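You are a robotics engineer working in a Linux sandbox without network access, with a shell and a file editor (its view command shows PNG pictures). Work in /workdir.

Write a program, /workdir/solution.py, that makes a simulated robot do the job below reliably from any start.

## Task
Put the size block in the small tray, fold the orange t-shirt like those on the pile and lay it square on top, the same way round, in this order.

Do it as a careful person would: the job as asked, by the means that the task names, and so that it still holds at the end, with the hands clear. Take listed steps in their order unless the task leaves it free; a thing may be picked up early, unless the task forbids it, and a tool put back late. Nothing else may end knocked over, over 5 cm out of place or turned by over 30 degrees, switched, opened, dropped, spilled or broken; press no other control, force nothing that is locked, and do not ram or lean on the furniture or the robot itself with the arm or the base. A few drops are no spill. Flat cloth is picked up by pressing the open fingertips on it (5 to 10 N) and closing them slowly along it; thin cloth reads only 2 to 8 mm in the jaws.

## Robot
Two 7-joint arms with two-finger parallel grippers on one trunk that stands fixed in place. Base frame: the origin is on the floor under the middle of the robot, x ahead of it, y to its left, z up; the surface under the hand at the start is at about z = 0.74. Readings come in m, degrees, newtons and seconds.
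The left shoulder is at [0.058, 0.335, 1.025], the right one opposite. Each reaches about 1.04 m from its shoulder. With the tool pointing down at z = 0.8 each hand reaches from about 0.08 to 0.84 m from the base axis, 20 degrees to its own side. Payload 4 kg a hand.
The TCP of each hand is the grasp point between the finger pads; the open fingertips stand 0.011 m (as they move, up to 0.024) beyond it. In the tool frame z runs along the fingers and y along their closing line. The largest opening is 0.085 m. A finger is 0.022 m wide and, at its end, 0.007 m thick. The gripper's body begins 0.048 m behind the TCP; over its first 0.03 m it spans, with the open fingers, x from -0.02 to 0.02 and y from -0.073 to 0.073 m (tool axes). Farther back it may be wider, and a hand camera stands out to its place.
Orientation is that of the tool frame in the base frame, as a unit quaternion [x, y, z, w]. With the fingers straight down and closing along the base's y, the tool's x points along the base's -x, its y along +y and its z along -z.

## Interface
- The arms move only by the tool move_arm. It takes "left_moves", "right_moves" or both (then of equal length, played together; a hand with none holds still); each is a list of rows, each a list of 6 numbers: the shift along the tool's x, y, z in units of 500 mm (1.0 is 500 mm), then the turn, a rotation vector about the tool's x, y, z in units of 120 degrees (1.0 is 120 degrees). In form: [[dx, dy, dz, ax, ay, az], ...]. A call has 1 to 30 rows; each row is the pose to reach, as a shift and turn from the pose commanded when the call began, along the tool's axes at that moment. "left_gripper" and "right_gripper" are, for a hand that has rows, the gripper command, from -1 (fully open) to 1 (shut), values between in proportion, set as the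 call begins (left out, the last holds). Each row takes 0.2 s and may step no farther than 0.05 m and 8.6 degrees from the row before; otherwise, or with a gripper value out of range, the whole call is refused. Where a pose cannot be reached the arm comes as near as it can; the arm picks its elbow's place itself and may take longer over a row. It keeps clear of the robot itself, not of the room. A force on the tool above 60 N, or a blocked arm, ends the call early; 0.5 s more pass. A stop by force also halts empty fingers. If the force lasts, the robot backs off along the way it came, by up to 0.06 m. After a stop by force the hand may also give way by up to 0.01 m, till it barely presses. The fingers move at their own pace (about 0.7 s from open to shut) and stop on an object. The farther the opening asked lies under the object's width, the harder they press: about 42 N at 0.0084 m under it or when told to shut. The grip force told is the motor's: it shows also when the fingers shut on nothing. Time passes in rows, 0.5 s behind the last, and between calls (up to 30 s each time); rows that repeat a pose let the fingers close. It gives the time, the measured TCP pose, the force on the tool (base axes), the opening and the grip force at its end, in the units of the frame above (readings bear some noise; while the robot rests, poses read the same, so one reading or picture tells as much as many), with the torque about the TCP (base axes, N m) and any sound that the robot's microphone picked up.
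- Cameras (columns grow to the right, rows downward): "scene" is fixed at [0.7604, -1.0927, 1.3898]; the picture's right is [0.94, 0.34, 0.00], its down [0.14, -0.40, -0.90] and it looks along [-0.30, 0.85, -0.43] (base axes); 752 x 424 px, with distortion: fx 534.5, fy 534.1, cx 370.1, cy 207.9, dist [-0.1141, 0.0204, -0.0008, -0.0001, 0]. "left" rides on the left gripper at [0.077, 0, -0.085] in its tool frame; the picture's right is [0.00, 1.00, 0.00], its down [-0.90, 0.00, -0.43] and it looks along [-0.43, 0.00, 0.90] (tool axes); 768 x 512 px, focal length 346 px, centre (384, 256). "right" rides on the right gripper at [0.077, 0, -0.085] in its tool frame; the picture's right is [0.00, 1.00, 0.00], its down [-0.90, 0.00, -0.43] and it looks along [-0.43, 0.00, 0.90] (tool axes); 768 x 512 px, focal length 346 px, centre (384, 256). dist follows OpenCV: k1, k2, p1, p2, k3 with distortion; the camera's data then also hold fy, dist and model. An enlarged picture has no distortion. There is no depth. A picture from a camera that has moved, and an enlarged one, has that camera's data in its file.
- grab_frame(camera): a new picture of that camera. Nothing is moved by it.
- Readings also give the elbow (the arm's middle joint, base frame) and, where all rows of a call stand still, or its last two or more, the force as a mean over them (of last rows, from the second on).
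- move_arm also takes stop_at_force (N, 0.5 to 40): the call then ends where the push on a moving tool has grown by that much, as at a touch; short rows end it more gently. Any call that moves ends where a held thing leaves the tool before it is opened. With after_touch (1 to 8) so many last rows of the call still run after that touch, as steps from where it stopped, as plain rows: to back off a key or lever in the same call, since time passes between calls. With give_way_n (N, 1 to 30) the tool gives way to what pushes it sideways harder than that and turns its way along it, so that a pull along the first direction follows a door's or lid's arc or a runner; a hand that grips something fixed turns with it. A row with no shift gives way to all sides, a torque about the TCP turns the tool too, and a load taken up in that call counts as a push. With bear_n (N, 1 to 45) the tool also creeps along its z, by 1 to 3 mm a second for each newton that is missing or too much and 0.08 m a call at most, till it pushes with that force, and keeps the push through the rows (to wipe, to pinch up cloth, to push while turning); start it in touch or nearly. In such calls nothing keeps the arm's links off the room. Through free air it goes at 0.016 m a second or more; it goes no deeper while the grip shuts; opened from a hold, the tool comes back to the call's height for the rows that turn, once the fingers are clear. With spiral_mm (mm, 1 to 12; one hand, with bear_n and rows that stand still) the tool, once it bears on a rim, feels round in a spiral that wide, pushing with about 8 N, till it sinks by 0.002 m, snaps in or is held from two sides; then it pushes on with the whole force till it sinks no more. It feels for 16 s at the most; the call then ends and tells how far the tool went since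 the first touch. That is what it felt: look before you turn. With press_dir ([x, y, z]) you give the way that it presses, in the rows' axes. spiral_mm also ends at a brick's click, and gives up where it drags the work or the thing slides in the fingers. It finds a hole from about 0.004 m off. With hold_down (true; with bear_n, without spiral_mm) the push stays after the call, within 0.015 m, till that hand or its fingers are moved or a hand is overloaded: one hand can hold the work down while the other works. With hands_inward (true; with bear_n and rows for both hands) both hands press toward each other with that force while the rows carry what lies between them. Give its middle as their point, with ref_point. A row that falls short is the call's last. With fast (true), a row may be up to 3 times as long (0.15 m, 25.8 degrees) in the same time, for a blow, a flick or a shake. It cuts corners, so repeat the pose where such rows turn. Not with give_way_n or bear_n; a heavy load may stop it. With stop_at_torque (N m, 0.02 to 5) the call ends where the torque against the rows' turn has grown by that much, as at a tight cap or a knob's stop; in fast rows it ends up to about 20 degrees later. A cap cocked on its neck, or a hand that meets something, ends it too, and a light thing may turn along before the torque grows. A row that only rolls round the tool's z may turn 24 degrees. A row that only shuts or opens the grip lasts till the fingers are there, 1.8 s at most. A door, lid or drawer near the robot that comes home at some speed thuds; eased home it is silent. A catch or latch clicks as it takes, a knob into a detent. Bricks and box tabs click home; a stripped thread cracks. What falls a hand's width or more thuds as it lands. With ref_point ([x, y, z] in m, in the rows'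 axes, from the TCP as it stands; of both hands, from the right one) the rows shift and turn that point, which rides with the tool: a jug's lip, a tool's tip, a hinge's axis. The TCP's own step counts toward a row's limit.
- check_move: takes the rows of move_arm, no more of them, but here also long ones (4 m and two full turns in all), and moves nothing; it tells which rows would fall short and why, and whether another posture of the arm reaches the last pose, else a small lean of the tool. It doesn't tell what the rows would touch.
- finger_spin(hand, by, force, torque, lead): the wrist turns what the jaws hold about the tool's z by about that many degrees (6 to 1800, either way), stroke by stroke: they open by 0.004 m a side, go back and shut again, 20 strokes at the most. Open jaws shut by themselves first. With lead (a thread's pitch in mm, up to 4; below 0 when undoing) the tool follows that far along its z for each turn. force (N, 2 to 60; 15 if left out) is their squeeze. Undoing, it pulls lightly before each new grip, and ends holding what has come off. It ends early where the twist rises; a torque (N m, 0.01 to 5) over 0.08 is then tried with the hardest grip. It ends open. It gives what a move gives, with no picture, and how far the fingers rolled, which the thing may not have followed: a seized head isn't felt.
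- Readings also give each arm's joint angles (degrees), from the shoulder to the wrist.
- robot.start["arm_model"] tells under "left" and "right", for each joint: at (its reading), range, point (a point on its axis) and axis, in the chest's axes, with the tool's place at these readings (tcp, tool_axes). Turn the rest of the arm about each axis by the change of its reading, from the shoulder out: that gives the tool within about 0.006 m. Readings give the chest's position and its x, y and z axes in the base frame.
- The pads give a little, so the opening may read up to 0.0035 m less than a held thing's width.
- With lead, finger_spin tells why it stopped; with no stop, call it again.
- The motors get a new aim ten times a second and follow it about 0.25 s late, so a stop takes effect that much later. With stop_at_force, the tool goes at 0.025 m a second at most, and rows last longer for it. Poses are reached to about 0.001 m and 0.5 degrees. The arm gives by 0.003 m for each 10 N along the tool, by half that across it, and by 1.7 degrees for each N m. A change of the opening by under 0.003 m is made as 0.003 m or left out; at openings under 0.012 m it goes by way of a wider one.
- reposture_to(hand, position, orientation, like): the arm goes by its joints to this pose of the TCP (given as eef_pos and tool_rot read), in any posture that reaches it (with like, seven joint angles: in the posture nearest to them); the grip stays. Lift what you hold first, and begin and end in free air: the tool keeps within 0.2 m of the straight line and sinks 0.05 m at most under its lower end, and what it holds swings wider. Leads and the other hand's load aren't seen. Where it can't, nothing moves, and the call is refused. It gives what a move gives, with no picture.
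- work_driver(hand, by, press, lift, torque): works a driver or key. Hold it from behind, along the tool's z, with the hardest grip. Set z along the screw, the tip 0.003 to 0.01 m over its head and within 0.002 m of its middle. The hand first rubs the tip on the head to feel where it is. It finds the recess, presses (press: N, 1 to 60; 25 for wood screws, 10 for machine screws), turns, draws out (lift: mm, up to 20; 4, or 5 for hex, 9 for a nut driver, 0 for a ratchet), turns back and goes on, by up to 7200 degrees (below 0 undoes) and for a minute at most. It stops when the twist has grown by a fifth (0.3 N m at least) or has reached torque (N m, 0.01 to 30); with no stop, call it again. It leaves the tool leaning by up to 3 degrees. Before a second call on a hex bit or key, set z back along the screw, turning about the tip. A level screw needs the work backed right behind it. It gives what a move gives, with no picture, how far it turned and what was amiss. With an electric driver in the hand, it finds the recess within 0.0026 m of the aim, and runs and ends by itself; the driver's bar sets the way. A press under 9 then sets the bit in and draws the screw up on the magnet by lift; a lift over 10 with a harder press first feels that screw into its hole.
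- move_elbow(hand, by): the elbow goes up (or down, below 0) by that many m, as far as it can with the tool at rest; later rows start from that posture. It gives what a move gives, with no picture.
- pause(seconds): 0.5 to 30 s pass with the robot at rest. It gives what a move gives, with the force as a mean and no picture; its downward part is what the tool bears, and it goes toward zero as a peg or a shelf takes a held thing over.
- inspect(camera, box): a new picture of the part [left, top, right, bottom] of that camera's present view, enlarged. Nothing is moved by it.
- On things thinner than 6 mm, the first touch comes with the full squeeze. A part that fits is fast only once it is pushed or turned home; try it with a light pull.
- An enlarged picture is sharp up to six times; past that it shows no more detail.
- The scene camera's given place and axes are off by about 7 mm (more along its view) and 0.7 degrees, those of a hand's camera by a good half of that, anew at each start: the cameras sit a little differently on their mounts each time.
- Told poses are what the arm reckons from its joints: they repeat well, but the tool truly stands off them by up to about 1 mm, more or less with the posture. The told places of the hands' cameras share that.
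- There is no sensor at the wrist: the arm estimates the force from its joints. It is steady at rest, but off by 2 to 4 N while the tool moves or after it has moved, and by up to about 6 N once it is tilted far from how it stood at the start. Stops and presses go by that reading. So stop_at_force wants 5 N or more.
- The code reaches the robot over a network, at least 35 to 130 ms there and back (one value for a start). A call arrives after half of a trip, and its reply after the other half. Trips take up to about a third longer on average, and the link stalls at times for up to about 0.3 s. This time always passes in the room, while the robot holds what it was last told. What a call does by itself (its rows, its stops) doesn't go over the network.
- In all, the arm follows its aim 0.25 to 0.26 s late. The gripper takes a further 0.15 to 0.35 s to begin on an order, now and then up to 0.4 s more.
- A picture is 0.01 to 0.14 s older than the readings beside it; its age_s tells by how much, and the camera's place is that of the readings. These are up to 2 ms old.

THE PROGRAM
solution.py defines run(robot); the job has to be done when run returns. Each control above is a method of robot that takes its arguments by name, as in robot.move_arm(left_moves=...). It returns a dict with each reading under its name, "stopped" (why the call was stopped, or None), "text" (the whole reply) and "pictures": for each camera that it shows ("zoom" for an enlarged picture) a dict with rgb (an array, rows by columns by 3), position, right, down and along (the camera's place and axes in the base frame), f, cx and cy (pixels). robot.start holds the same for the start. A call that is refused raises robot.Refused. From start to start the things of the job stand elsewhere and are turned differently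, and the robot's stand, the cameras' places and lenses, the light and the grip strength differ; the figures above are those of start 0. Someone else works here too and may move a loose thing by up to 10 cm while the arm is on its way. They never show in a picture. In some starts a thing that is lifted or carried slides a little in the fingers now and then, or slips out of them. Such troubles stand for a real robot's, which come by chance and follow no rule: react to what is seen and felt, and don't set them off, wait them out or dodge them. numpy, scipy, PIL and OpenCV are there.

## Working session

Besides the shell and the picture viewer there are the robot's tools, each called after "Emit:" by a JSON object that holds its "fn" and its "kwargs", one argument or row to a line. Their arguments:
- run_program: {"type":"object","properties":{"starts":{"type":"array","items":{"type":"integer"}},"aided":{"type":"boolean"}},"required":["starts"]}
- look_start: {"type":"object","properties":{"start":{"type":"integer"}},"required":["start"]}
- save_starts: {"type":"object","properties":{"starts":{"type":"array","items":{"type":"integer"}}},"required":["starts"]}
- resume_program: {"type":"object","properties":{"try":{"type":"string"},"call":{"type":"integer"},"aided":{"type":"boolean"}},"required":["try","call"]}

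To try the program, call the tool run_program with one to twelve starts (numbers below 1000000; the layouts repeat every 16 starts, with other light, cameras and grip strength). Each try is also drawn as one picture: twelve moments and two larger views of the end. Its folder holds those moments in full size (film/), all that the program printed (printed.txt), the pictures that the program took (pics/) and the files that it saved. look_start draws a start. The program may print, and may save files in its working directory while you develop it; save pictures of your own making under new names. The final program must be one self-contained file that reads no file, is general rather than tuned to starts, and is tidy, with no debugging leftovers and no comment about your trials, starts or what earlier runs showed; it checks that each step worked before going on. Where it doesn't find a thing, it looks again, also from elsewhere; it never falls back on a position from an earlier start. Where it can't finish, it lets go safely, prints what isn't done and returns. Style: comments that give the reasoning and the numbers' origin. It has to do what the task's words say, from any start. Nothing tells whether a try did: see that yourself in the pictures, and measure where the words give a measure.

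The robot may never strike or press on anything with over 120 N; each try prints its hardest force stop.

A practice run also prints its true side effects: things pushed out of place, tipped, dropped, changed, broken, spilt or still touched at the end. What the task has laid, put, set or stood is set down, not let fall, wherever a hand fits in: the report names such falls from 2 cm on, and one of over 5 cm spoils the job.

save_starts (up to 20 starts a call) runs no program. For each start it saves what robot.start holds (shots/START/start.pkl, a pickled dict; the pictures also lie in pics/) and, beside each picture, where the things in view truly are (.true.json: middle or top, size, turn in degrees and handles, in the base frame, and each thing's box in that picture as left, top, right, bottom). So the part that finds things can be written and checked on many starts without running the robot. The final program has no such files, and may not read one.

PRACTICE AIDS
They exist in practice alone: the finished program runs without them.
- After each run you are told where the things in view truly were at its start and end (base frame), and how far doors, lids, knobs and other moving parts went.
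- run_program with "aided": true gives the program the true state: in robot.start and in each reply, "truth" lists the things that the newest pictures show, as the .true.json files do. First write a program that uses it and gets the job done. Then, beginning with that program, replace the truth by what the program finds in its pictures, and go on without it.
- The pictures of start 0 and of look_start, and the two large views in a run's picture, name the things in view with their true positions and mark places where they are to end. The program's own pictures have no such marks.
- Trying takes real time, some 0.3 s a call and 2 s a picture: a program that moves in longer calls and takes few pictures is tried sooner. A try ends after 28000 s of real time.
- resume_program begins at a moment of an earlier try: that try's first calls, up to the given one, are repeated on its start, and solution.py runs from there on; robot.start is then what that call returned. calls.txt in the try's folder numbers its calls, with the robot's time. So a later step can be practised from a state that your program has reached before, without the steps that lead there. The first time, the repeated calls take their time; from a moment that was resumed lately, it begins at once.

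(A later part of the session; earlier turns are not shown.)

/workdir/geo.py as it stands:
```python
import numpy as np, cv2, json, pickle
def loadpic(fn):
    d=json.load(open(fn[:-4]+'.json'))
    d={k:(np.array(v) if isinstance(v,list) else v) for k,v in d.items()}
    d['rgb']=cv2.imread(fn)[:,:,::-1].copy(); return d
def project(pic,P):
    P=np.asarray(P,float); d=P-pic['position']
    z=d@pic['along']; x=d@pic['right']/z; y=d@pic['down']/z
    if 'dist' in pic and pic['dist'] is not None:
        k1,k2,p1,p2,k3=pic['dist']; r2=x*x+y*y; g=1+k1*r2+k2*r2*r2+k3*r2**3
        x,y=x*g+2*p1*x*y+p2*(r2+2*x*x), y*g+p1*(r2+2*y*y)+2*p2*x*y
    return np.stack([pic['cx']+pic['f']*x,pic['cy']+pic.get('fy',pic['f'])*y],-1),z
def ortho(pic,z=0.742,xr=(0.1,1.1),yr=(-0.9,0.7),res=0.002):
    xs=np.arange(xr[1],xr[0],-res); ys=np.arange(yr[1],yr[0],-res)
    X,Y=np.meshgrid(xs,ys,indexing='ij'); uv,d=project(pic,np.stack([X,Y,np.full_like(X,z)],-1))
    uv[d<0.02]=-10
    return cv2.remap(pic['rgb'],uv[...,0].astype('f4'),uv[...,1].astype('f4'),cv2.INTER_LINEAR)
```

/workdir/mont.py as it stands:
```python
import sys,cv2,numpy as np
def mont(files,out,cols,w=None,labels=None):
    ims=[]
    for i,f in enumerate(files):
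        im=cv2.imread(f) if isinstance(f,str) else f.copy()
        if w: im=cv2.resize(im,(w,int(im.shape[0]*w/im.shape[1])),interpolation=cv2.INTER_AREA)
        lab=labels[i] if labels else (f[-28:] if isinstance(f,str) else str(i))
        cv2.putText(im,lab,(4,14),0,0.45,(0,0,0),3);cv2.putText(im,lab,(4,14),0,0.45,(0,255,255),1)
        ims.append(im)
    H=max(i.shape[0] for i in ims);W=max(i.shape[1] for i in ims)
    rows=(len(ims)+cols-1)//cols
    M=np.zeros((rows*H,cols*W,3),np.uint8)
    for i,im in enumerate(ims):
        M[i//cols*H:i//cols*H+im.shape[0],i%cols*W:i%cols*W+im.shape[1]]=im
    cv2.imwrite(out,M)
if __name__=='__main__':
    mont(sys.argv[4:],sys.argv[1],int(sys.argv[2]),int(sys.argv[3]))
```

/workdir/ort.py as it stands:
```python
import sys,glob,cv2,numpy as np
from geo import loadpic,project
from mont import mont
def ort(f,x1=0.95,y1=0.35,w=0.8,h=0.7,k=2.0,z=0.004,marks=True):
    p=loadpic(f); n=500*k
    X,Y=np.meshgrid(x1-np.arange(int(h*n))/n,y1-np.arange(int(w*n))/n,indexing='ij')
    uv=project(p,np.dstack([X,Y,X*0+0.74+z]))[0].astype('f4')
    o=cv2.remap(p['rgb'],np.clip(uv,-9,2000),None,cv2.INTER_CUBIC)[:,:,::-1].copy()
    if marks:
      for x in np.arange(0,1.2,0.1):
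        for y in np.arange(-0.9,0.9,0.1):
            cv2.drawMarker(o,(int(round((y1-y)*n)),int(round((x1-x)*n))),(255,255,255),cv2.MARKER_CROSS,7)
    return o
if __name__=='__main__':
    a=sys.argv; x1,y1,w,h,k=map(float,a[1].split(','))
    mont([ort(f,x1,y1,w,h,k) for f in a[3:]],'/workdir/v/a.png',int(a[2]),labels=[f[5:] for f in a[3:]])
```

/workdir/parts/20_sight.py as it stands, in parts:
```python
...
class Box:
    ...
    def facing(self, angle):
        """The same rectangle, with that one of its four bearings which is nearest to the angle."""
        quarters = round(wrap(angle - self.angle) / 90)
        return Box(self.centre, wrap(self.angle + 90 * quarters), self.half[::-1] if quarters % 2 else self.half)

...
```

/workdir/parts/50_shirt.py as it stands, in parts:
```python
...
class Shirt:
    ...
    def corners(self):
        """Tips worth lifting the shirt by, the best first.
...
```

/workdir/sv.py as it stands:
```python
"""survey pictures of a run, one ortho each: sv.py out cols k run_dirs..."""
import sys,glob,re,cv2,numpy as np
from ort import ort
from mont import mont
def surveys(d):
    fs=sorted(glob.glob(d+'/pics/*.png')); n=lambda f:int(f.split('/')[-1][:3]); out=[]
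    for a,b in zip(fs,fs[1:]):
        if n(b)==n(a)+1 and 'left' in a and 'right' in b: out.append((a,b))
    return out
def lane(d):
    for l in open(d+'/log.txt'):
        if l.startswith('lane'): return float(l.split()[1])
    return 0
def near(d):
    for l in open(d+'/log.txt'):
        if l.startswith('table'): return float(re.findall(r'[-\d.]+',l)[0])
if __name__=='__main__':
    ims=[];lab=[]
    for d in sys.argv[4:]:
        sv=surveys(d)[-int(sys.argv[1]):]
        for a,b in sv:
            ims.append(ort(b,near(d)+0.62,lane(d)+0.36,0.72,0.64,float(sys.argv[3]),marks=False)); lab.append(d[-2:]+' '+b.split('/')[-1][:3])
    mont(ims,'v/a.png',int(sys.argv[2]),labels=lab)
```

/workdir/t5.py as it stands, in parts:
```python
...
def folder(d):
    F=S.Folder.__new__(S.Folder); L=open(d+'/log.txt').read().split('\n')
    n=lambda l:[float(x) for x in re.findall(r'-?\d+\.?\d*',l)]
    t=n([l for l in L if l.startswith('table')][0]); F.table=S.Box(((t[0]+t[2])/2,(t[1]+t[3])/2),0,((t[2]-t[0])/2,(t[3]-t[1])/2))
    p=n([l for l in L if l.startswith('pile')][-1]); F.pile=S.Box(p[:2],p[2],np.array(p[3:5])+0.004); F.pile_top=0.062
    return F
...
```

Emit:
{"fn": "run_program", "kwargs": {
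  "starts": [64,65,66,67,68,69,70,71,73,75,76,78],
  "aided": true
}}

```text
start 64: the program ran to its end; ended at 381 s after 201 calls; force stops 0; side effects: none; picture: runs/023_start64/film.png
truly, at the start (base frame, m): size block middle [0.549, -0.363, 0.811], turned -60.0 degrees; tee dish top [0.448, 0.259, 0.744], turned -38.0 degrees; orange t-shirt middle [0.632, -0.028, 0.773], its own corners (two of the hem, then the upper outer ends) [[0.619, -0.078, 0.775], [0.604, -0.059, 0.741], [0.629, 0.012, 0.741], [0.687, -0.135, 0.751]], the middle of its top edge [0.695, -0.018, 0.742], 17% lying open; small tray middle [0.448, 0.259, 0.748], turned -38.0 degrees; folded orange t-shirt middle [0.571, -0.35, 0.792], turned -68.0 degrees; folded orange t-shirt middle [0.578, -0.356, 0.771], turned -67.0 degrees; folded orange t-shirt middle [0.581, -0.347, 0.75], turned -70.0 degrees
truly, at the end (base frame, m): size block middle [0.773, 0.367, 0.753], turned -1.0 degrees; tee dish top [0.771, 0.369, 0.744], turned 0.0 degrees; orange t-shirt middle [0.605, 0.067, 0.745], its own corners (two of the hem, then the upper outer ends) [[0.853, 0.205, 0.742], [0.834, -0.119, 0.748], [0.526, -0.111, 0.741], [0.533, 0.237, 0.761]], the middle of its top edge [0.399, 0.074, 0.742], 87% lying open
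Not done: the shirt could not be spread out

start 65: the program ran to its end; ended at 472 s after 231 calls; force stops 0; side effects: none; picture: runs/023_start65/film.png
truly, at the start (base frame, m): size block middle [0.523, -0.317, 0.811], turned -107.0 degrees; tee dish top [0.512, 0.411, 0.744], turned 18.0 degrees; orange t-shirt middle [0.617, 0.048, 0.773], its own corners (two of the hem, then the upper outer ends) [[0.606, -0.002, 0.775], [0.59, 0.017, 0.741], [0.611, 0.088, 0.741], [0.677, -0.056, 0.751]], the middle of its top edge [0.679, 0.062, 0.742], 17% lying open; folded orange t-shirt middle [0.547, -0.325, 0.792], turned -115.0 degrees; folded orange t-shirt middle [0.546, -0.33, 0.771], turned -114.0 degrees; small tray middle [0.512, 0.411, 0.748], turned 18.0 degrees; folded orange t-shirt middle [0.554, -0.325, 0.75], turned -117.0 degrees
truly, at the end (base frame, m): size block middle [0.771, 0.415, 0.753], turned -81.0 degrees; tee dish top [0.771, 0.418, 0.744], turned 0.0 degrees; orange t-shirt middle [0.534, 0.155, 0.75], its own corners (two of the hem, then the upper outer ends) [[0.731, 0.288, 0.753], [0.434, 0.339, 0.756], [0.51, -0.048, 0.763], [0.469, 0.303, 0.755]], the middle of its top edge [0.521, 0.029, 0.765], 45% lying open
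Not done: the shirt could not be spread out

start 66: the program ran to its end; ended at 699 s after 325 calls; force stops 0; side effects: none; picture: runs/023_start66/film.png
truly, at the start (base frame, m): size block middle [0.434, -0.326, 0.811], turned -96.0 degrees; tee dish top [0.333, 0.297, 0.744], turned 6.0 degrees; orange t-shirt middle [0.477, 0.123, 0.773], its own corners (two of the hem, then the upper outer ends) [[0.442, 0.085, 0.775], [0.438, 0.109, 0.741], [0.493, 0.16, 0.741], [0.476, 0.003, 0.751]], the middle of its top edge [0.537, 0.103, 0.742], 18% lying open; small tray middle [0.333, 0.297, 0.748], turned 6.0 degrees; folded orange t-shirt middle [0.46, -0.329, 0.792], turned -104.0 degrees; folded orange t-shirt middle [0.46, -0.344, 0.771], turned -103.0 degrees; folded orange t-shirt middle [0.467, -0.337, 0.75], turned -105.0 degrees
truly, at the end (base frame, m): size block middle [0.334, 0.297, 0.753], turned 6.0 degrees; tee dish top [0.335, 0.295, 0.744], turned 6.0 degrees; orange t-shirt middle [0.457, -0.326, 0.817], its own corners (two of the hem, then the upper outer ends) [[0.559, -0.293, 0.806], [0.513, -0.447, 0.808], [0.468, -0.306, 0.808], [0.497, -0.253, 0.821]], the middle of its top edge [0.576, -0.367, 0.802], 28% lying open; folded orange t-shirt middle [0.46, -0.329, 0.792], turned -104.0 degrees; folded orange t-shirt middle [0.46, -0.344, 0.771], turned -103.0 degrees; folded orange t-shirt middle [0.467, -0.337, 0.75], turned -105.0 degrees

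start 67: the program ran to its end; ended at 421 s after 213 calls; force stops 0; side effects: none; picture: runs/023_start67/film.png
truly, at the start (base frame, m): size block middle [0.498, -0.567, 0.811], turned -58.0 degrees; tee dish top [0.442, 0.114, 0.744], turned -14.0 degrees; orange t-shirt middle [0.489, -0.071, 0.773], its own corners (two of the hem, then the upper outer ends) [[0.465, -0.117, 0.775], [0.454, -0.095, 0.741], [0.494, -0.031, 0.741], [0.52, -0.187, 0.751]], the middle of its top edge [0.552, -0.074, 0.742], 17% lying open; small tray middle [0.442, 0.114, 0.748], turned -14.0 degrees; folded orange t-shirt middle [0.52, -0.554, 0.792], turned -66.0 degrees; folded orange t-shirt middle [0.526, -0.559, 0.771], turned -65.0 degrees; folded orange t-shirt middle [0.529, -0.551, 0.75], turned -67.0 degrees
truly, at the end (base frame, m): size block middle [0.436, 0.249, 0.753], turned 91.0 degrees; tee dish top [0.439, 0.25, 0.744], turned 0.0 degrees; orange t-shirt middle [0.47, -0.117, 0.745], its own corners (two of the hem, then the upper outer ends) [[0.717, 0.038, 0.742], [0.716, -0.285, 0.749], [0.385, -0.251, 0.751], [0.363, 0.0, 0.747]], the middle of its top edge [0.261, -0.115, 0.742], 87% lying open
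Not done: the shirt could not be spread out

start 68: the program ran to its end; ended at 531 s after 264 calls; force stops 0; side effects: none; picture: runs/023_start68/film.png
truly, at the start (base frame, m): size block middle [0.534, -0.34, 0.811], turned -69.0 degrees; tee dish top [0.57, 0.349, 0.744], turned 17.0 degrees; orange t-shirt middle [0.488, 0.038, 0.773], its own corners (two of the hem, then the upper outer ends) [[0.464, -0.008, 0.775], [0.453, 0.015, 0.741], [0.493, 0.078, 0.741], [0.518, -0.078, 0.751]], the middle of its top edge [0.551, 0.035, 0.742], 17% lying open; folded orange t-shirt middle [0.558, -0.332, 0.792], turned -77.0 degrees; folded orange t-shirt middle [0.564, -0.332, 0.771], turned -76.0 degrees; folded orange t-shirt middle [0.569, -0.325, 0.75], turned -79.0 degrees; small tray middle [0.57, 0.349, 0.748], turned 17.0 degrees
truly, at the end (base frame, m): size block middle [0.71, 0.378, 0.753], turned -173.0 degrees; tee dish top [0.71, 0.379, 0.744], turned 0.0 degrees; orange t-shirt middle [0.474, 0.098, 0.747], its own corners (two of the hem, then the upper outer ends) [[0.572, 0.142, 0.742], [0.374, 0.384, 0.744], [0.693, 0.196, 0.743], [0.368, -0.181, 0.75]], the middle of its top edge [0.577, -0.05, 0.742], 59% lying open
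Not done: the shirt could not be spread out

start 69: the program ran to its end; ended at 455 s after 232 calls; force stops 0; side effects: none; picture: runs/023_start69/film.png
truly, at the start (base frame, m): size block middle [0.57, -0.514, 0.811], turned -88.0 degrees; tee dish top [0.678, 0.17, 0.744], turned -1.0 degrees; orange t-shirt middle [0.669, -0.149, 0.773], its own corners (two of the hem, then the upper outer ends) [[0.631, -0.183, 0.775], [0.629, -0.158, 0.741], [0.688, -0.113, 0.741], [0.656, -0.268, 0.751]], the middle of its top edge [0.727, -0.175, 0.742], 17% lying open; folded orange t-shirt middle [0.596, -0.514, 0.792], turned -96.0 degrees; folded orange t-shirt middle [0.597, -0.525, 0.771], turned -95.0 degrees; folded orange t-shirt middle [0.603, -0.522, 0.75], turned -98.0 degrees; small tray middle [0.678, 0.17, 0.748], turned -1.0 degrees
truly, at the end (base frame, m): size block middle [0.77, 0.194, 0.753], turned -7.0 degrees; tee dish top [0.774, 0.192, 0.744], turned 0.0 degrees; orange t-shirt middle [0.636, -0.08, 0.744], its own corners (two of the hem, then the upper outer ends) [[0.801, -0.282, 0.762], [0.485, -0.321, 0.745], [0.388, 0.01, 0.755], [0.838, 0.027, 0.741]], the middle of its top edge [0.629, 0.133, 0.742], 88% lying open
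Not done: the shirt could not be spread out

start 70: the program ran to its end; ended at 386 s after 200 calls; force stops 0; side effects: none; picture: runs/023_start70/film.png
truly, at the start (base frame, m): size block middle [0.57, -0.316, 0.811], turned -66.0 degrees; tee dish top [0.505, 0.349, 0.744], turned 20.0 degrees; orange t-shirt middle [0.481, -0.01, 0.773], its own corners (two of the hem, then the upper outer ends) [[0.447, -0.049, 0.775], [0.442, -0.025, 0.741], [0.495, 0.028, 0.741], [0.483, -0.13, 0.751]], the middle of its top edge [0.541, -0.028, 0.742], 18% lying open; small tray middle [0.505, 0.349, 0.748], turned 20.0 degrees; folded orange t-shirt middle [0.594, -0.306, 0.792], turned -74.0 degrees; folded orange t-shirt middle [0.6, -0.307, 0.771], turned -73.0 degrees; folded orange t-shirt middle [0.604, -0.299, 0.75], turned -76.0 degrees
truly, at the end (base frame, m): size block middle [0.721, 0.414, 0.753], turned -90.0 degrees; tee dish top [0.721, 0.41, 0.744], turned 0.0 degrees; orange t-shirt middle [0.549, 0.112, 0.744], its own corners (two of the hem, then the upper outer ends) [[0.793, 0.282, 0.749], [0.799, -0.044, 0.742], [0.459, -0.071, 0.741], [0.431, 0.22, 0.757]], the middle of its top edge [0.337, 0.115, 0.742], 87% lying open
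Not done: the shirt could not be spread out

start 71: the program ran to its end; ended at 388 s after 194 calls; force stops 0; side effects: none; picture: runs/023_start71/film.png
truly, at the start (base frame, m): size block middle [0.661, -0.444, 0.811], turned -85.0 degrees; tee dish top [0.5, 0.166, 0.744], turned 16.0 degrees; orange t-shirt middle [0.592, -0.001, 0.773], its own corners (two of the hem, then the upper outer ends) [[0.567, -0.046, 0.775], [0.557, -0.023, 0.741], [0.598, 0.039, 0.741], [0.62, -0.118, 0.751]], the middle of its top edge [0.655, -0.005, 0.742], 18% lying open; small tray middle [0.5, 0.166, 0.748], turned 16.0 degrees
truly, at the end (base frame, m): size block middle [0.496, 0.341, 0.753], turned -89.0 degrees; tee dish top [0.5, 0.34, 0.744], turned 0.0 degrees; orange t-shirt middle [0.652, -0.033, 0.744], its own corners (two of the hem, then the upper outer ends) [[0.902, 0.116, 0.742], [0.897, -0.195, 0.742], [0.569, -0.145, 0.755], [0.548, 0.157, 0.741]], the middle of its top edge [0.436, -0.032, 0.742], 90% lying open
Not done: the shirt could not be spread out

start 73: the program ran to its end; ended at 406 s after 211 calls; force stops 0; side effects: none; picture: runs/023_start73/film.png
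truly, at the start (base frame, m): size block middle [0.515, -0.54, 0.811], turned -72.0 degrees; tee dish top [0.365, 0.067, 0.744], turned 23.0 degrees; orange t-shirt middle [0.426, -0.18, 0.773], its own corners (two of the hem, then the upper outer ends) [[0.41, -0.229, 0.775], [0.396, -0.208, 0.741], [0.425, -0.139, 0.741], [0.474, -0.29, 0.751]], the middle of its top edge [0.489, -0.173, 0.742], 17% lying open; small tray middle [0.365, 0.067, 0.748], turned 23.0 degrees; folded orange t-shirt middle [0.54, -0.532, 0.792], turned -80.0 degrees; folded orange t-shirt middle [0.547, -0.533, 0.771], turned -79.0 degrees; folded orange t-shirt middle [0.551, -0.526, 0.75], turned -81.0 degrees
truly, at the end (base frame, m): size block middle [0.372, 0.255, 0.753], turned -91.0 degrees; tee dish top [0.372, 0.259, 0.744], turned 0.0 degrees; orange t-shirt middle [0.49, -0.118, 0.745], its own corners (two of the hem, then the upper outer ends) [[0.739, 0.047, 0.745], [0.722, -0.283, 0.742], [0.394, -0.22, 0.756], [0.406, 0.077, 0.758]], the middle of its top edge [0.277, -0.108, 0.742], 85% lying open
Not done: the shirt could not be spread out

start 75: the program ran to its end; ended at 344 s after 188 calls; force stops 0; side effects: none; picture: runs/023_start75/film.png
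truly, at the start (base frame, m): size block middle [0.563, -0.338, 0.811], turned -88.0 degrees; tee dish top [0.601, 0.315, 0.744], turned 30.0 degrees; orange t-shirt middle [0.538, -0.094, 0.773], its own corners (two of the hem, then the upper outer ends) [[0.515, -0.14, 0.775], [0.503, -0.118, 0.741], [0.542, -0.054, 0.741], [0.57, -0.21, 0.751]], the middle of its top edge [0.601, -0.096, 0.742], 18% lying open; folded orange t-shirt middle [0.589, -0.337, 0.792], turned -96.0 degrees; folded orange t-shirt middle [0.591, -0.348, 0.771], turned -95.0 degrees; folded orange t-shirt middle [0.597, -0.345, 0.75], turned -97.0 degrees; small tray middle [0.601, 0.315, 0.748], turned 30.0 degrees
truly, at the end (base frame, m): size block middle [0.781, 0.376, 0.753], turned -89.0 degrees; tee dish top [0.781, 0.373, 0.744], turned 1.0 degrees; orange t-shirt middle [0.608, 0.087, 0.745], its own corners (two of the hem, then the upper outer ends) [[0.847, 0.258, 0.742], [0.863, -0.065, 0.743], [0.523, -0.095, 0.741], [0.518, 0.291, 0.752]], the middle of its top edge [0.402, 0.076, 0.742], 89% lying open
Not done: the shirt could not be spread out

start 76: the program ran to its end; ended at 457 s after 250 calls; force stops 0; side effects: none; picture: runs/023_start76/film.png
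truly, at the start (base frame, m): size block middle [0.591, -0.412, 0.811], turned -106.0 degrees; tee dish top [0.607, 0.243, 0.744], turned 5.0 degrees; orange t-shirt middle [0.711, -0.076, 0.773], its own corners (two of the hem, then the upper outer ends) [[0.67, -0.107, 0.775], [0.67, -0.082, 0.741], [0.733, -0.042, 0.741], [0.689, -0.194, 0.751]], the middle of its top edge [0.767, -0.106, 0.742], 17% lying open; small tray middle [0.607, 0.243, 0.748], turned 5.0 degrees; folded orange t-shirt middle [0.615, -0.42, 0.792], turned -114.0 degrees; folded orange t-shirt middle [0.615, -0.426, 0.771], turned -113.0 degrees; folded orange t-shirt middle [0.622, -0.421, 0.75], turned -116.0 degrees
truly, at the end (base frame, m): size block middle [0.609, 0.238, 0.753], turned -2.0 degrees; tee dish top [0.605, 0.242, 0.744], turned 4.0 degrees; orange t-shirt middle [0.619, -0.416, 0.813], its own corners (two of the hem, then the upper outer ends) [[0.733, -0.337, 0.769], [0.637, -0.553, 0.756], [0.619, -0.445, 0.813], [0.717, -0.356, 0.814]], the middle of its top edge [0.724, -0.48, 0.798], 31% lying open; folded orange t-shirt middle [0.615, -0.42, 0.792], turned -114.0 degrees; folded orange t-shirt middle [0.615, -0.426, 0.771], turned -113.0 degrees; folded orange t-shirt middle [0.622, -0.421, 0.75], turned -116.0 degrees

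start 78: the program ran to its end; ended at 501 s after 280 calls; force stops 0; side effects: none; picture: runs/023_start78/film.png
truly, at the start (base frame, m): size block middle [0.687, -0.393, 0.811], turned -67.0 degrees; tee dish top [0.591, 0.211, 0.744], turned 7.0 degrees; orange t-shirt middle [0.666, -0.119, 0.773], its own corners (two of the hem, then the upper outer ends) [[0.632, -0.158, 0.775], [0.627, -0.133, 0.741], [0.681, -0.081, 0.741], [0.667, -0.239, 0.751]], the middle of its top edge [0.726, -0.137, 0.742], 18% lying open; small tray middle [0.591, 0.211, 0.748], turned 7.0 degrees; folded orange t-shirt middle [0.711, -0.384, 0.792], turned -75.0 degrees; folded orange t-shirt middle [0.717, -0.385, 0.771], turned -74.0 degrees; folded orange t-shirt middle [0.721, -0.377, 0.75], turned -76.0 degrees
truly, at the end (base frame, m): size block middle [0.589, 0.216, 0.753], turned 3.0 degrees; tee dish top [0.594, 0.213, 0.744], turned 7.0 degrees; orange t-shirt middle [0.707, -0.382, 0.813], its own corners (two of the hem, then the upper outer ends) [[0.772, -0.248, 0.799], [0.809, -0.473, 0.772], [0.729, -0.411, 0.807], [0.733, -0.339, 0.814]], the middle of its top edge [0.826, -0.348, 0.802], 31% lying open; folded orange t-shirt middle [0.711, -0.383, 0.792], turned -75.0 degrees; folded orange t-shirt middle [0.717, -0.384, 0.771], turned -74.0 degrees; folded orange t-shirt middle [0.721, -0.376, 0.75], turned -76.0 degrees
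```

```bash
cd /workdir; for d in runs/023_*; do echo == $d; grep -E '^(SHIRT|trouble|STRIP|BUNDLE|END|side|half|  taut|refused)' $d/log.txt | sed 's/truth.*//; s/{.*name.*//' | cut -c1-170; tail -1 $d/log.txt | cut -c1-20; done; python sv.py 6 9 0.58 runs/023_start{64,65,67,68,69,70} && echo ok
```

```text
== runs/023_start64
SHIRT area 0.030 front False wing 0.0101 amiss 0.1233 pose [ 0.473 -0.23 ] 32.2 
  taut 0.4609514941943458 0.5359006072509657 [0.6, -4.9, -1.0] [1.3, 1.5, -1.4]
SHIRT area 0.102 front True wing 0.0024 amiss 0.0616 pose [0.628 0.287] -133.1 
SHIRT area 0.148 front False wing 0.0056 amiss 0.0107 pose [0.393 0.132] -11.6 
SHIRT area 0.152 front False wing 0.0068 amiss 0.0095 pose [0.366 0.071] 0.4 
SHIRT area 0.156 front False wing 0.0061 amiss 0.0066 pose [0.364 0.071] 0.1 
SHIRT area 0.157 front False wing 0.0053 amiss 0.0062 pose [0.371 0.076] -0.9 
SHIRT area 0.157 fro
== runs/023_start65
SHIRT area 0.030 front False wing 0.0101 amiss 0.1260 pose [ 0.219 -0.036] -0.6 
  taut 0.4849607612993035 0.5743026157388919 [-2.2, -4.4, 0.5] [1.6, 1.0, 0.6]
SHIRT area 0.097 front True wing 0.0023 amiss 0.0600 pose [0.718 0.263] -144.3 
SHIRT area 0.147 front False wing 0.0064 amiss 0.0128 pose [0.378 0.131] -2.0 
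  taut 0.4736023859737195 0.5687006158255616 [1.4, -4.8, -2.5] [-1.0, 1.0, 0.6]
SHIRT area 0.113 front True wing 0.0035 amiss 0.0432 pose [ 0.716 -0.05 ] 140.6 
  taut 0.457004748334194 0.48770488565187653 [1.1, -3.3, -0.2] [-0.5, 0.3, 0.0]
SHIRT area 0.089 front False wing 0.0042 amiss 0.0684 pose [ 0.718 -0.052] 141.6 
  taut 0.3689053401619445 0.38650090133883996 [0.2, -3.1, -0.4] [-1.3, 0.2, -0.7]
SHIRT area 0.080 front False wing 0.0059 amiss 0.0894 pose [0.43  0.228] -33.6 
SHIRT area 0.080 fro
== runs/023_start66
SHIRT area 0.031 front False wing 0.0102 amiss 0.1231 pose [0.19 0.06] -2.7 
  taut 0.4539574539535616 0.48770801244459716 [-0.2, -2.4, -0.7] [1.5, -0.1, 0.2]
SHIRT area 0.091 front False wing 0.0033 amiss 0.0667 pose [ 0.598 -0.016] 147.8 
SHIRT area 0.120 front False wing 0.0053 amiss 0.0399 pose [0.294 0.079] 5.0 
  taut 0.47213366751376673 0.5473010939951016 [0.0, -4.5, -0.5] [1.2, 1.9, 1.0]
SHIRT area 0.114 front False wing 0.0022 amiss 0.0478 pose [0.627 0.25 ] -140.2 
SHIRT area 0.165 front False wing 0.0023 amiss 0.0009 pose [ 0.517 -0.144] 86.1 
SHIRT area 0.166 front False wing 0.0023 amiss 0.0022 pose [0.271 0.119] -4.4 
side left tip [0.127 0.216] corner [0.471 0.164] {'left': (np.float64(-4.433381415534541), 20), 'right': (np.float64(35.88909731267404), 35)} {'left': 0.0, 'right': -80.6
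side right tip [ 0.157 -0.249] corner [ 0.488 -0.15 ] {'right': (np.float64(-4.433381415534541), 20), 'left': (np.float64(-47.17173573779826), 35)} {'right': 0.0, 'left':
STRIP [ 0.246 -0.008] 3.0744597938355582 [0.454 0.196] out 0.025274988489674702
half {'left': array([0.742, 0.186]), 'right': array([ 0.749, -0.03 ])} {'left': (np.float64(-91.35892162169898), 20), 'right': (np.float64(88.64107837830102), 25)} -0.237
BUNDLE [ 0.146 -0.017] 4.140916893658982 [0.22  0.203] out 0.009843204653949333
END 1093 [0.028 0.004] [-0.    -0.006] [0.02  0.015] 
   698.6 w3485 move 
== runs/023_start67
SHIRT area 0.031 front False wing 0.0101 amiss 0.1251 pose [ 0.311 -0.422] 75.9 
  taut 0.47862058041835187 0.5568008608809046 [-1.1, -3.2, -1.6] [1.4, 2.6, 0.6]
SHIRT area 0.101 front True wing 0.0020 amiss 0.0557 pose [0.582 0.025] -142.2 
SHIRT area 0.150 front False wing 0.0045 amiss 0.0116 pose [ 0.249 -0.114] -0.3 
SHIRT area 0.157 front False wing 0.0050 amiss 0.0082 pose [ 0.245 -0.096] -4.6 
SHIRT area 0.158 front False wing 0.0053 amiss 0.0080 pose [ 0.244 -0.124] 1.3 
SHIRT area 0.160 front False wing 0.0045 amiss 0.0072 pose [ 0.244 -0.116] -0.0 
SHIRT area 0.160 fro
== runs/023_start68
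trouble a move was cut short (stopped in row 22 (right hand): the held thing left the tool; the commanded pose is now the measured one)
SHIRT area 0.031 front False wing 0.0098 amiss 0.1234 pose [ 0.246 -0.161] 55.3 
  taut 0.4311134769408166 0.48370284616101966 [0.6, -3.5, -1.3] [0.7, 2.6, -0.3]
SHIRT area 0.076 front False wing 0.0071 amiss 0.0832 pose [ 0.671 -0.05 ] 132.5 
  taut 0.5027716579124165 0.5641052456831176 [-0.1, -3.2, -0.7] [0.2, 2.9, 0.6]
SHIRT area 0.091 front True wing 0.0037 amiss 0.0663 pose [ 0.652 -0.106] 140.6 
  taut 0.47342996314132885 0.5438017787925641 [0.8, -2.1, 0.9] [-0.3, 1.1, -0.3]
SHIRT area 0.101 front True wing 0.0033 amiss 0.0561 pose [ 0.638 -0.105] 135.5 
  taut 0.45560919657092086 0.5147002970112416 [0.0, -2.5, -0.5] [0.5, 3.0, 0.1]
SHIRT area 0.138 front False wing 0.0058 amiss 0.0303 pose [0.239 0.098] -3.5 
  taut 0.4881005224336479 0.5568016614990009 [-0.8, -4.6, 1.0] [0.1, 2.8, 0.3]
SHIRT area 0.106 front False wing 0.0026 amiss 0.0541 pose [0.67  0.236] -142.3 
SHIRT area 0.106 fro
== runs/023_start69
SHIRT area 0.030 front False wing 0.0101 amiss 0.1239 pose [ 0.429 -0.232] 0.3 
  taut 0.41782312047085185 0.4825028825189447 [-0.4, -2.3, -1.8] [1.3, 2.4, -0.1]
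SHIRT area 0.071 front False wing 0.0075 amiss 0.0851 pose [ 0.732 -0.215] 139.7 
  taut 0.4816828105714382 0.5769006157427365 [-0.4, -1.0, -1.3] [0.8, 2.6, -0.9]
SHIRT area 0.113 front True wing 0.0037 amiss 0.0501 pose [ 0.677 -0.292] 135.5 
  taut 0.4549589541925733 0.5175005632499379 [-1.7, -0.2, -1.1] [0.9, 1.8, -2.4]
SHIRT area 0.092 front False wing 0.0062 amiss 0.0687 pose [ 0.713 -0.277] 137.9 
  taut 0.43794450561686465 0.5226044090564949 [-1.2, -2.2, -1.6] [0.8, 4.2, -1.6]
SHIRT area 0.093 front False wing 0.0027 amiss 0.0628 pose [0.722 0.044] -143.1 
SHIRT area 0.158 front False wing 0.0040 amiss 0.0046 pose [0.619 0.147] -87.5 
SHIRT area 0.158 fro
== runs/023_start70
SHIRT area 0.031 front False wing 0.0096 amiss 0.1234 pose [0.146 0.022] -20.4 
  taut 0.49113254830035447 0.5485002532750531 [0.4, -0.7, -1.2] [0.7, 1.3, -1.3]
SHIRT area 0.105 front True wing 0.0017 amiss 0.0616 pose [0.599 0.306] -134.8 
SHIRT area 0.157 front False wing 0.0057 amiss 0.0063 pose [0.335 0.121] 0.3 
SHIRT area 0.160 front False wing 0.0049 amiss 0.0062 pose [0.325 0.144] -4.2 
SHIRT area 0.160 front False wing 0.0049 amiss 0.0061 pose [0.322 0.128] -1.5 
SHIRT area 0.160 front False wing 0.0046 amiss 0.0066 pose [0.323 0.121] -0.6 
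SHIRT area 0.160 fro
== runs/023_start71
SHIRT area 0.031 front False wing 0.0101 amiss 0.1238 pose [0.383 0.006] 38.8 
  taut 0.4663099184019144 0.5525010147432526 [-0.4, -2.0, 0.0] [-0.4, 4.5, -2.6]
SHIRT area 0.104 front True wing 0.0020 amiss 0.0544 pose [0.757 0.109] -140.3 
SHIRT area 0.155 front False wing 0.0055 amiss 0.0092 pose [ 0.425 -0.027] -4.1 
SHIRT area 0.164 front False wing 0.0056 amiss 0.0058 pose [ 0.43  -0.027] -4.8 
SHIRT area 0.165 front False wing 0.0050 amiss 0.0065 pose [ 0.428 -0.029] -3.4 
SHIRT area 0.167 front False wing 0.0056 amiss 0.0053 pose [ 0.423 -0.032] -1.0 
SHIRT area 0.167 fro
== runs/023_start73
SHIRT area 0.031 front False wing 0.0097 amiss 0.1246 pose [0.369 0.14 ] -96.2 
  taut 0.42739810481563906 0.5090007973727617 [0.6, -0.8, 0.6] [0.6, 0.1, 1.4]
SHIRT area 0.117 front True wing 0.0017 amiss 0.0455 pose [ 0.631 -0.245] 134.7 
SHIRT area 0.152 front False wing 0.0058 amiss 0.0109 pose [ 0.279 -0.097] -5.0 
SHIRT area 0.155 front False wing 0.0060 amiss 0.0092 pose [ 0.27  -0.108] -4.2 
SHIRT area 0.156 front False wing 0.0062 amiss 0.0103 pose [ 0.268 -0.114] -2.9 
SHIRT area 0.156 front False wing 0.0068 amiss 0.0097 pose [ 0.264 -0.109] -2.1 
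SHIRT area 0.156 fro
== runs/023_start75
SHIRT area 0.031 front False wing 0.0098 amiss 0.1282 pose [0.498 0.163] -53.0 
  taut 0.5001525667233949 0.5496031816508691 [-1.2, -2.2, -0.2] [0.3, 2.7, -1.0]
SHIRT area 0.101 front False wing 0.0024 amiss 0.0563 pose [0.733 0.185] -145.3 
SHIRT area 0.159 front True wing 0.0051 amiss 0.0045 pose [0.628 0.327] -82.4 
trouble the fingers are empty
SHIRT area 0.163 front True wing 0.0029 amiss 0.0034 pose [0.618 0.336] -80.8 
SHIRT area 0.154 front False wing 0.0056 amiss 0.0095 pose [0.366 0.095] 0.1 
SHIRT area 0.161 front False wing 0.0054 amiss 0.0056 pose [0.384 0.075] 2.9 
SHIRT area 0.161 fro
== runs/023_start76
SHIRT area 0.031 front False wing 0.0097 amiss 0.1264 pose [ 0.321 -0.144] -2.6 
  taut 0.4546964262010424 0.5474026076244314 [-0.7, -4.8, -0.6] [1.4, 3.7, -1.6]
SHIRT area 0.102 front True wing 0.0022 amiss 0.0564 pose [0.765 0.217] -142.2 
SHIRT area 0.152 front False wing 0.0050 amiss 0.0091 pose [0.433 0.019] 3.2 
SHIRT area 0.164 front False wing 0.0051 amiss 0.0042 pose [0.432 0.042] -1.8 
side left tip [0.084 0.196] corner [0.474 0.161] {'left': (np.float64(-1.7580096695604936), 30), 'right': (np.float64(52.08455607150742), 35)} {'left': 0.0, 'right': -107
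side right tip [ 0.133 -0.226] corner [ 0.487 -0.155] {'right': (np.float64(-1.7580096695604936), 35), 'left': (np.float64(-44.32465164185149), 35)} {'right': 0.0, 'left'
STRIP [ 0.248 -0.001] 1.5707451875632046 [0.452 0.213] out 0.010075370937511707
half {'left': array([0.896, 0.135]), 'right': array([ 0.91 , -0.076])} {'left': (np.float64(-52.68726448199729), 40), 'right': (np.float64(37.31273551800271), 40)} -0.235
BUNDLE [ 0.137 -0.009] 2.1275873570458828 [0.225 0.241] out 0.004798436740498527
END 1089 [ 0.04  -0.004] [ 0.001 -0.021] [0.016 0.025] 
   457.1 w2810 move 
== runs/023_start78
trouble a move was cut short (stopped in row 2 (right hand): the held thing left the tool; the commanded pose is now the measured one)
SHIRT area 0.030 front False wing 0.0102 amiss 0.1258 pose [0.279 0.007] -29.5 
  taut 0.4524320722495256 0.5243008115988886 [-2.0, -3.1, -2.1] [-2.6, 1.7, -1.2]
SHIRT area 0.100 front True wing 0.0022 amiss 0.0549 pose [0.764 0.192] -146.2 
SHIRT area 0.152 front False wing 0.0060 amiss 0.0080 pose [0.44  0.067] -3.8 
SHIRT area 0.156 front False wing 0.0058 amiss 0.0069 pose [0.426 0.023] 1.7 
SHIRT area 0.161 front False wing 0.0053 amiss 0.0036 pose [0.425 0.04 ] 1.2 
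side left tip [0.105 0.216] corner [0.477 0.159] {'left': (np.float64(1.1784913432326505), 25), 'right': (np.float64(51.35523025319159), 35)} {'left': 0.0, 'right': -100.
side right tip [ 0.148 -0.219] corner [ 0.472 -0.146] {'right': (np.float64(1.1784913432326505), 30), 'left': (np.float64(-33.90090620032251), 35)} {'right': 0.0, 'left':
STRIP [0.247 0.001] 0.661888082029094 [0.457 0.203] out 0.009500352919704497
half {'left': array([0.894, 0.147]), 'right': array([ 0.893, -0.057])} {'left': (np.float64(-50.659620574738256), 40), 'right': (np.float64(46.840379425261744), 40)} -0.2
BUNDLE [ 0.141 -0.006] -0.45878487322417527 [0.217 0.231] out 0.011064858205194442
END 1090 [0.042 0.004] [-0.002 -0.023] [0.021 0.022] 
   500.9 w2927 move 
ok
```

View /workdir/v/a.png

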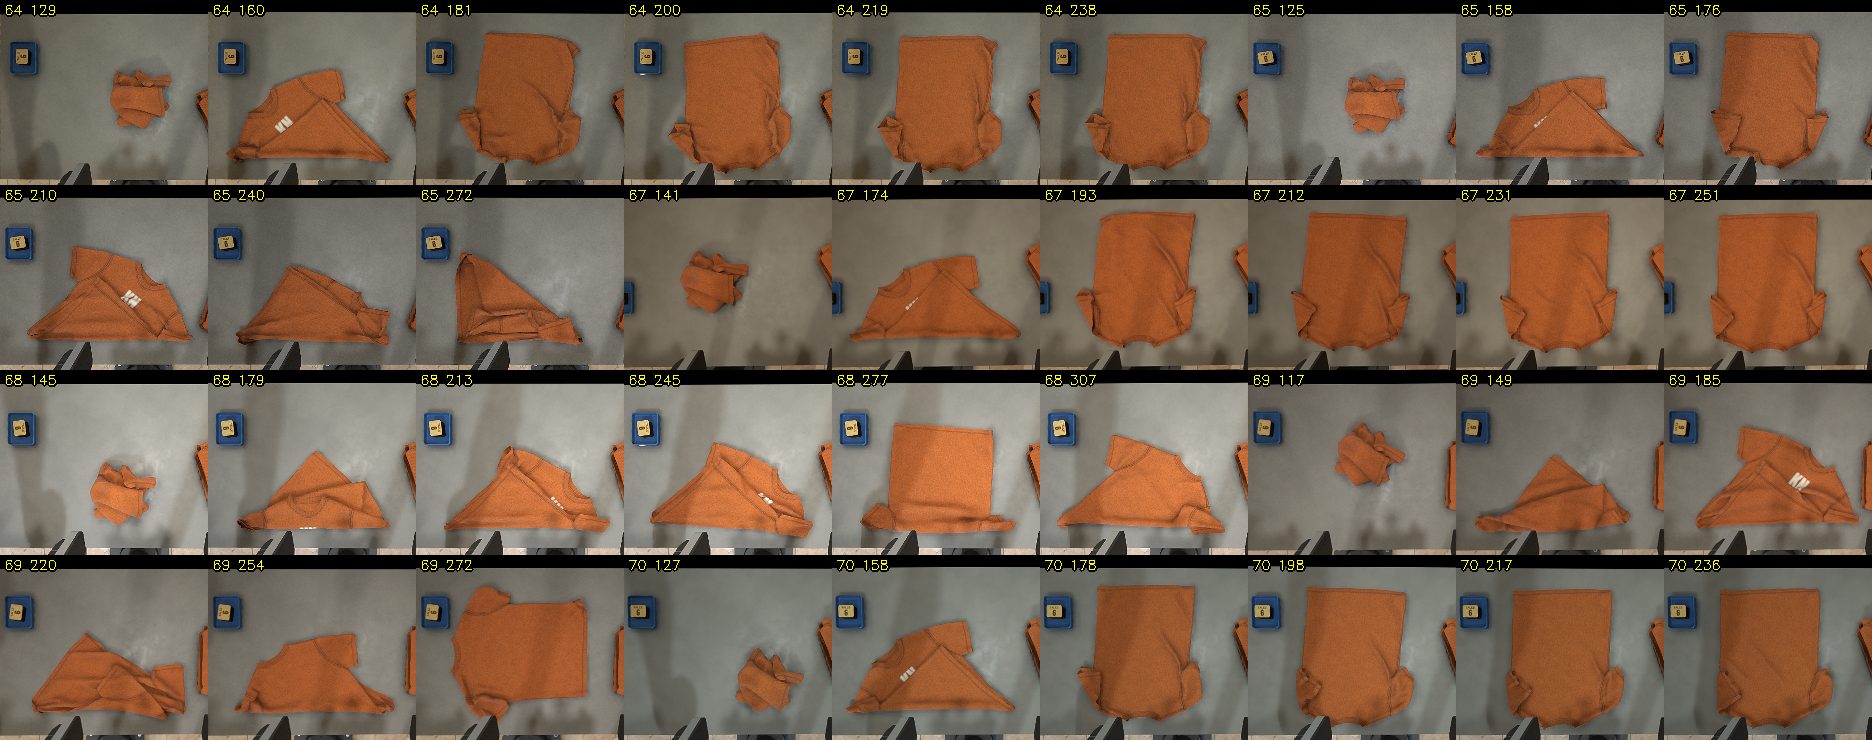

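```bash
cd /workdir && cat > fv.py <<'E'
"""fold stage pictures: fv.py k dirs"""
import sys,glob,re,cv2,numpy as np
from sv import *
from t5 import folder
k=float(sys.argv[1]); ims=[];lab=[]
for d in sys.argv[2:]:
    F=folder(d); sv=surveys(d)[-4:]; fs=sorted(glob.glob(d+'/pics/*.png'))
    for a,b in sv:
        ims.append(ort(b,max(near(d)+0.03,0.25)+0.52,lane(d)+0.28,0.56,0.56,k,marks=False)); lab.append(d[-3:]+' '+b.split('/')[-1][:3])
    top=[f for f in fs if 'right' in f][-3]; c=F.pile.centre
    im=ort(top,c[0]+0.19,c[1]+0.19,0.38,0.38,k*56/38,z=0.07,marks=False); n=500*k*56/38
    b=F.pile.facing(0); b.half=np.array([0.122,0.1075])
    cv2.polylines(im,[np.round(np.stack([(c[1]+0.19-b.corners()[:,1])*n,(c[0]+0.19-b.corners()[:,0])*n],-1)).astype(np.int32)],True,(0,255,0),1)
    ims.append(im); lab.append('end')
mont(ims,'v/a.png',5,labels=lab)
E
python fv.py 1.35 runs/023_start{66,76,78} && echo ok; ls runs/023_start76/pics | grep png | tail -14
```

```text
ok
227_left.png
228_right.png
232_left.png
233_left.png
245_left.png
246_right.png
254_zoom.png
261_left.png
262_right.png
275_zoom.png
278_zoom.png
284_right.png
286_right.png
290_right.png
```

View /workdir/v/a.png

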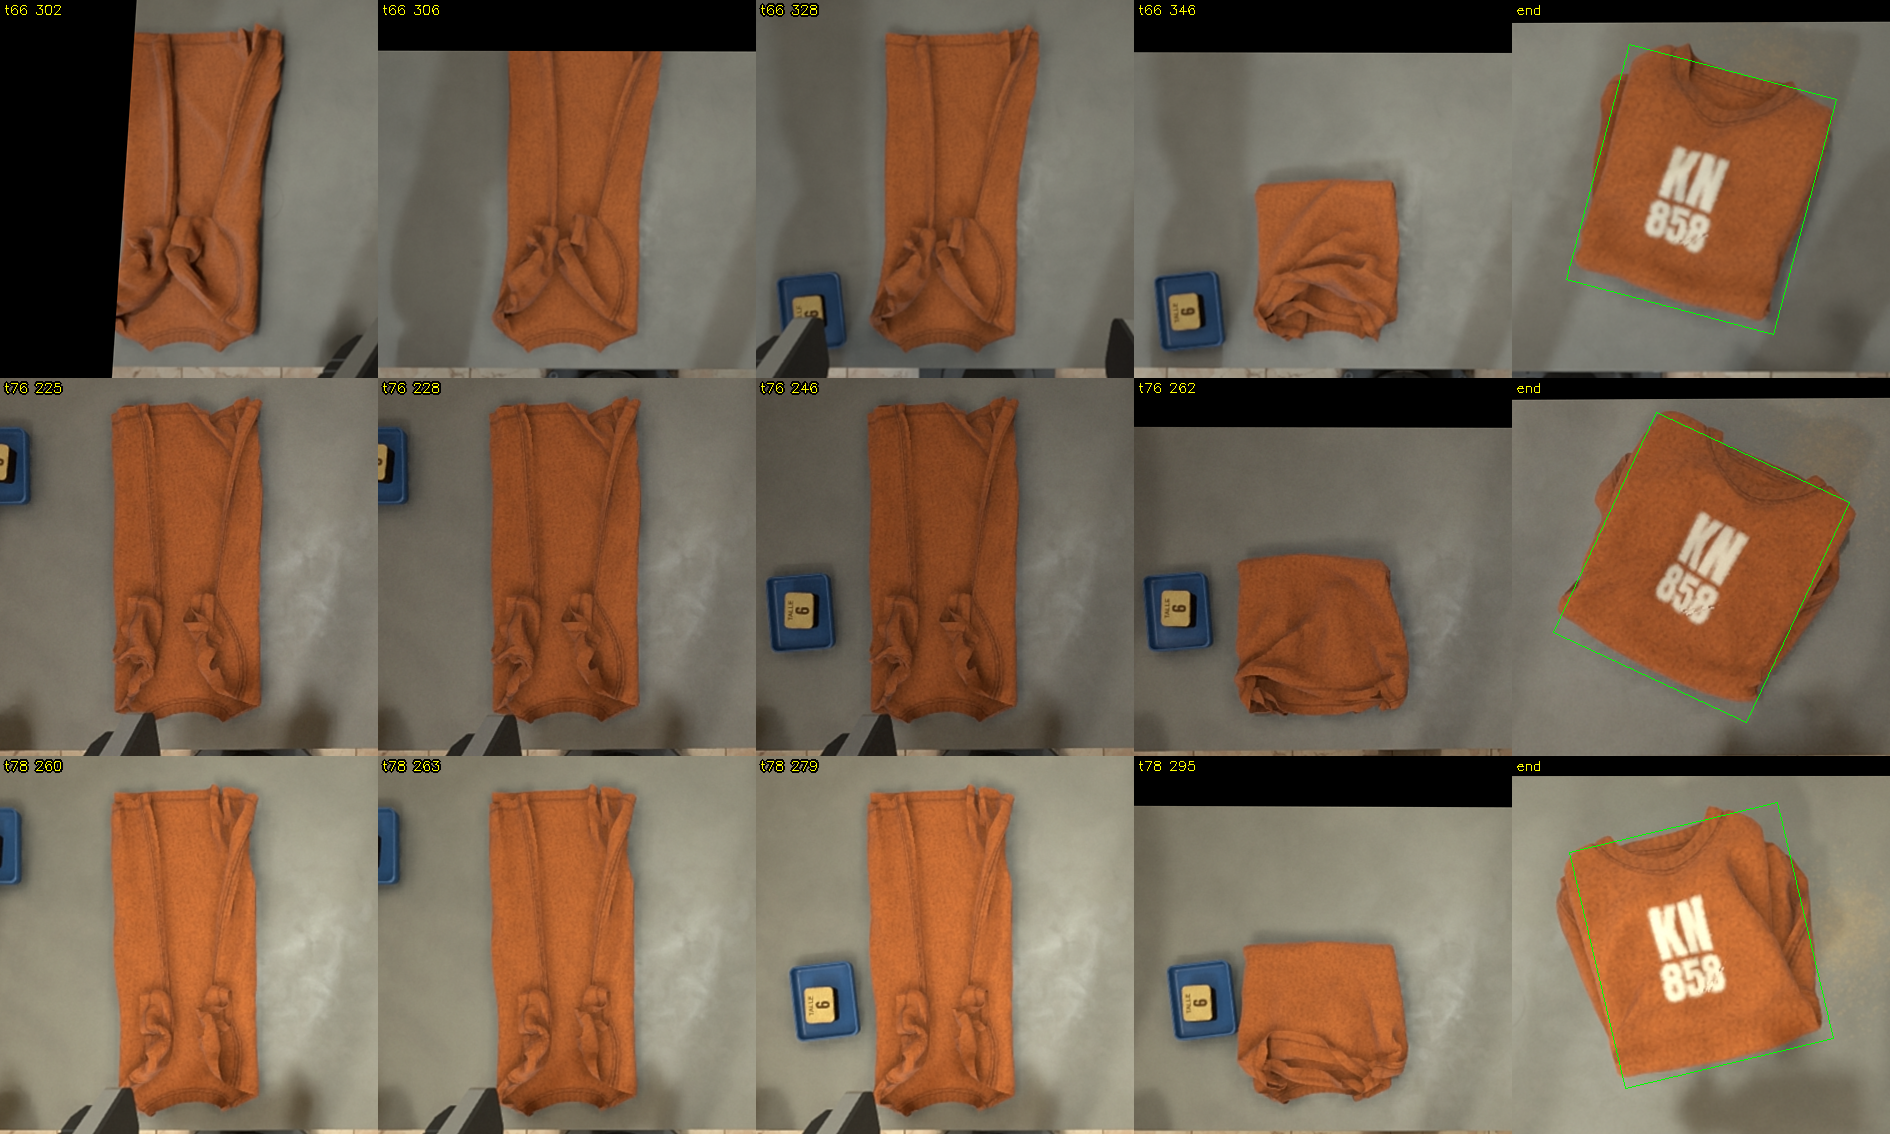

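```bash
cd /workdir && cat > zv.py <<'E'
import sys,glob,cv2
from mont import mont
ims=[];lab=[]
for d in sys.argv[2:]:
    fs=sorted(glob.glob(d+'/pics/*.png')); z=[f for f in fs if 'zoom' in f][-3:]; r=[f for f in fs if 'right' in f][-2:]
    for f in z: ims.append(cv2.resize(cv2.imread(f),(400,320),interpolation=cv2.INTER_AREA)); lab.append(d[-3:]+' '+f[-12:-4])
    for f in r: ims.append(cv2.resize(cv2.imread(f)[60:340,209:559],(400,320),interpolation=cv2.INTER_CUBIC)); lab.append(f[-13:-4])
mont(ims,'v/a.png',5,labels=lab,w=int(sys.argv[1]))
E
python zv.py 390 runs/023_start{66,76,78} && echo ok
```

```text
ok
```

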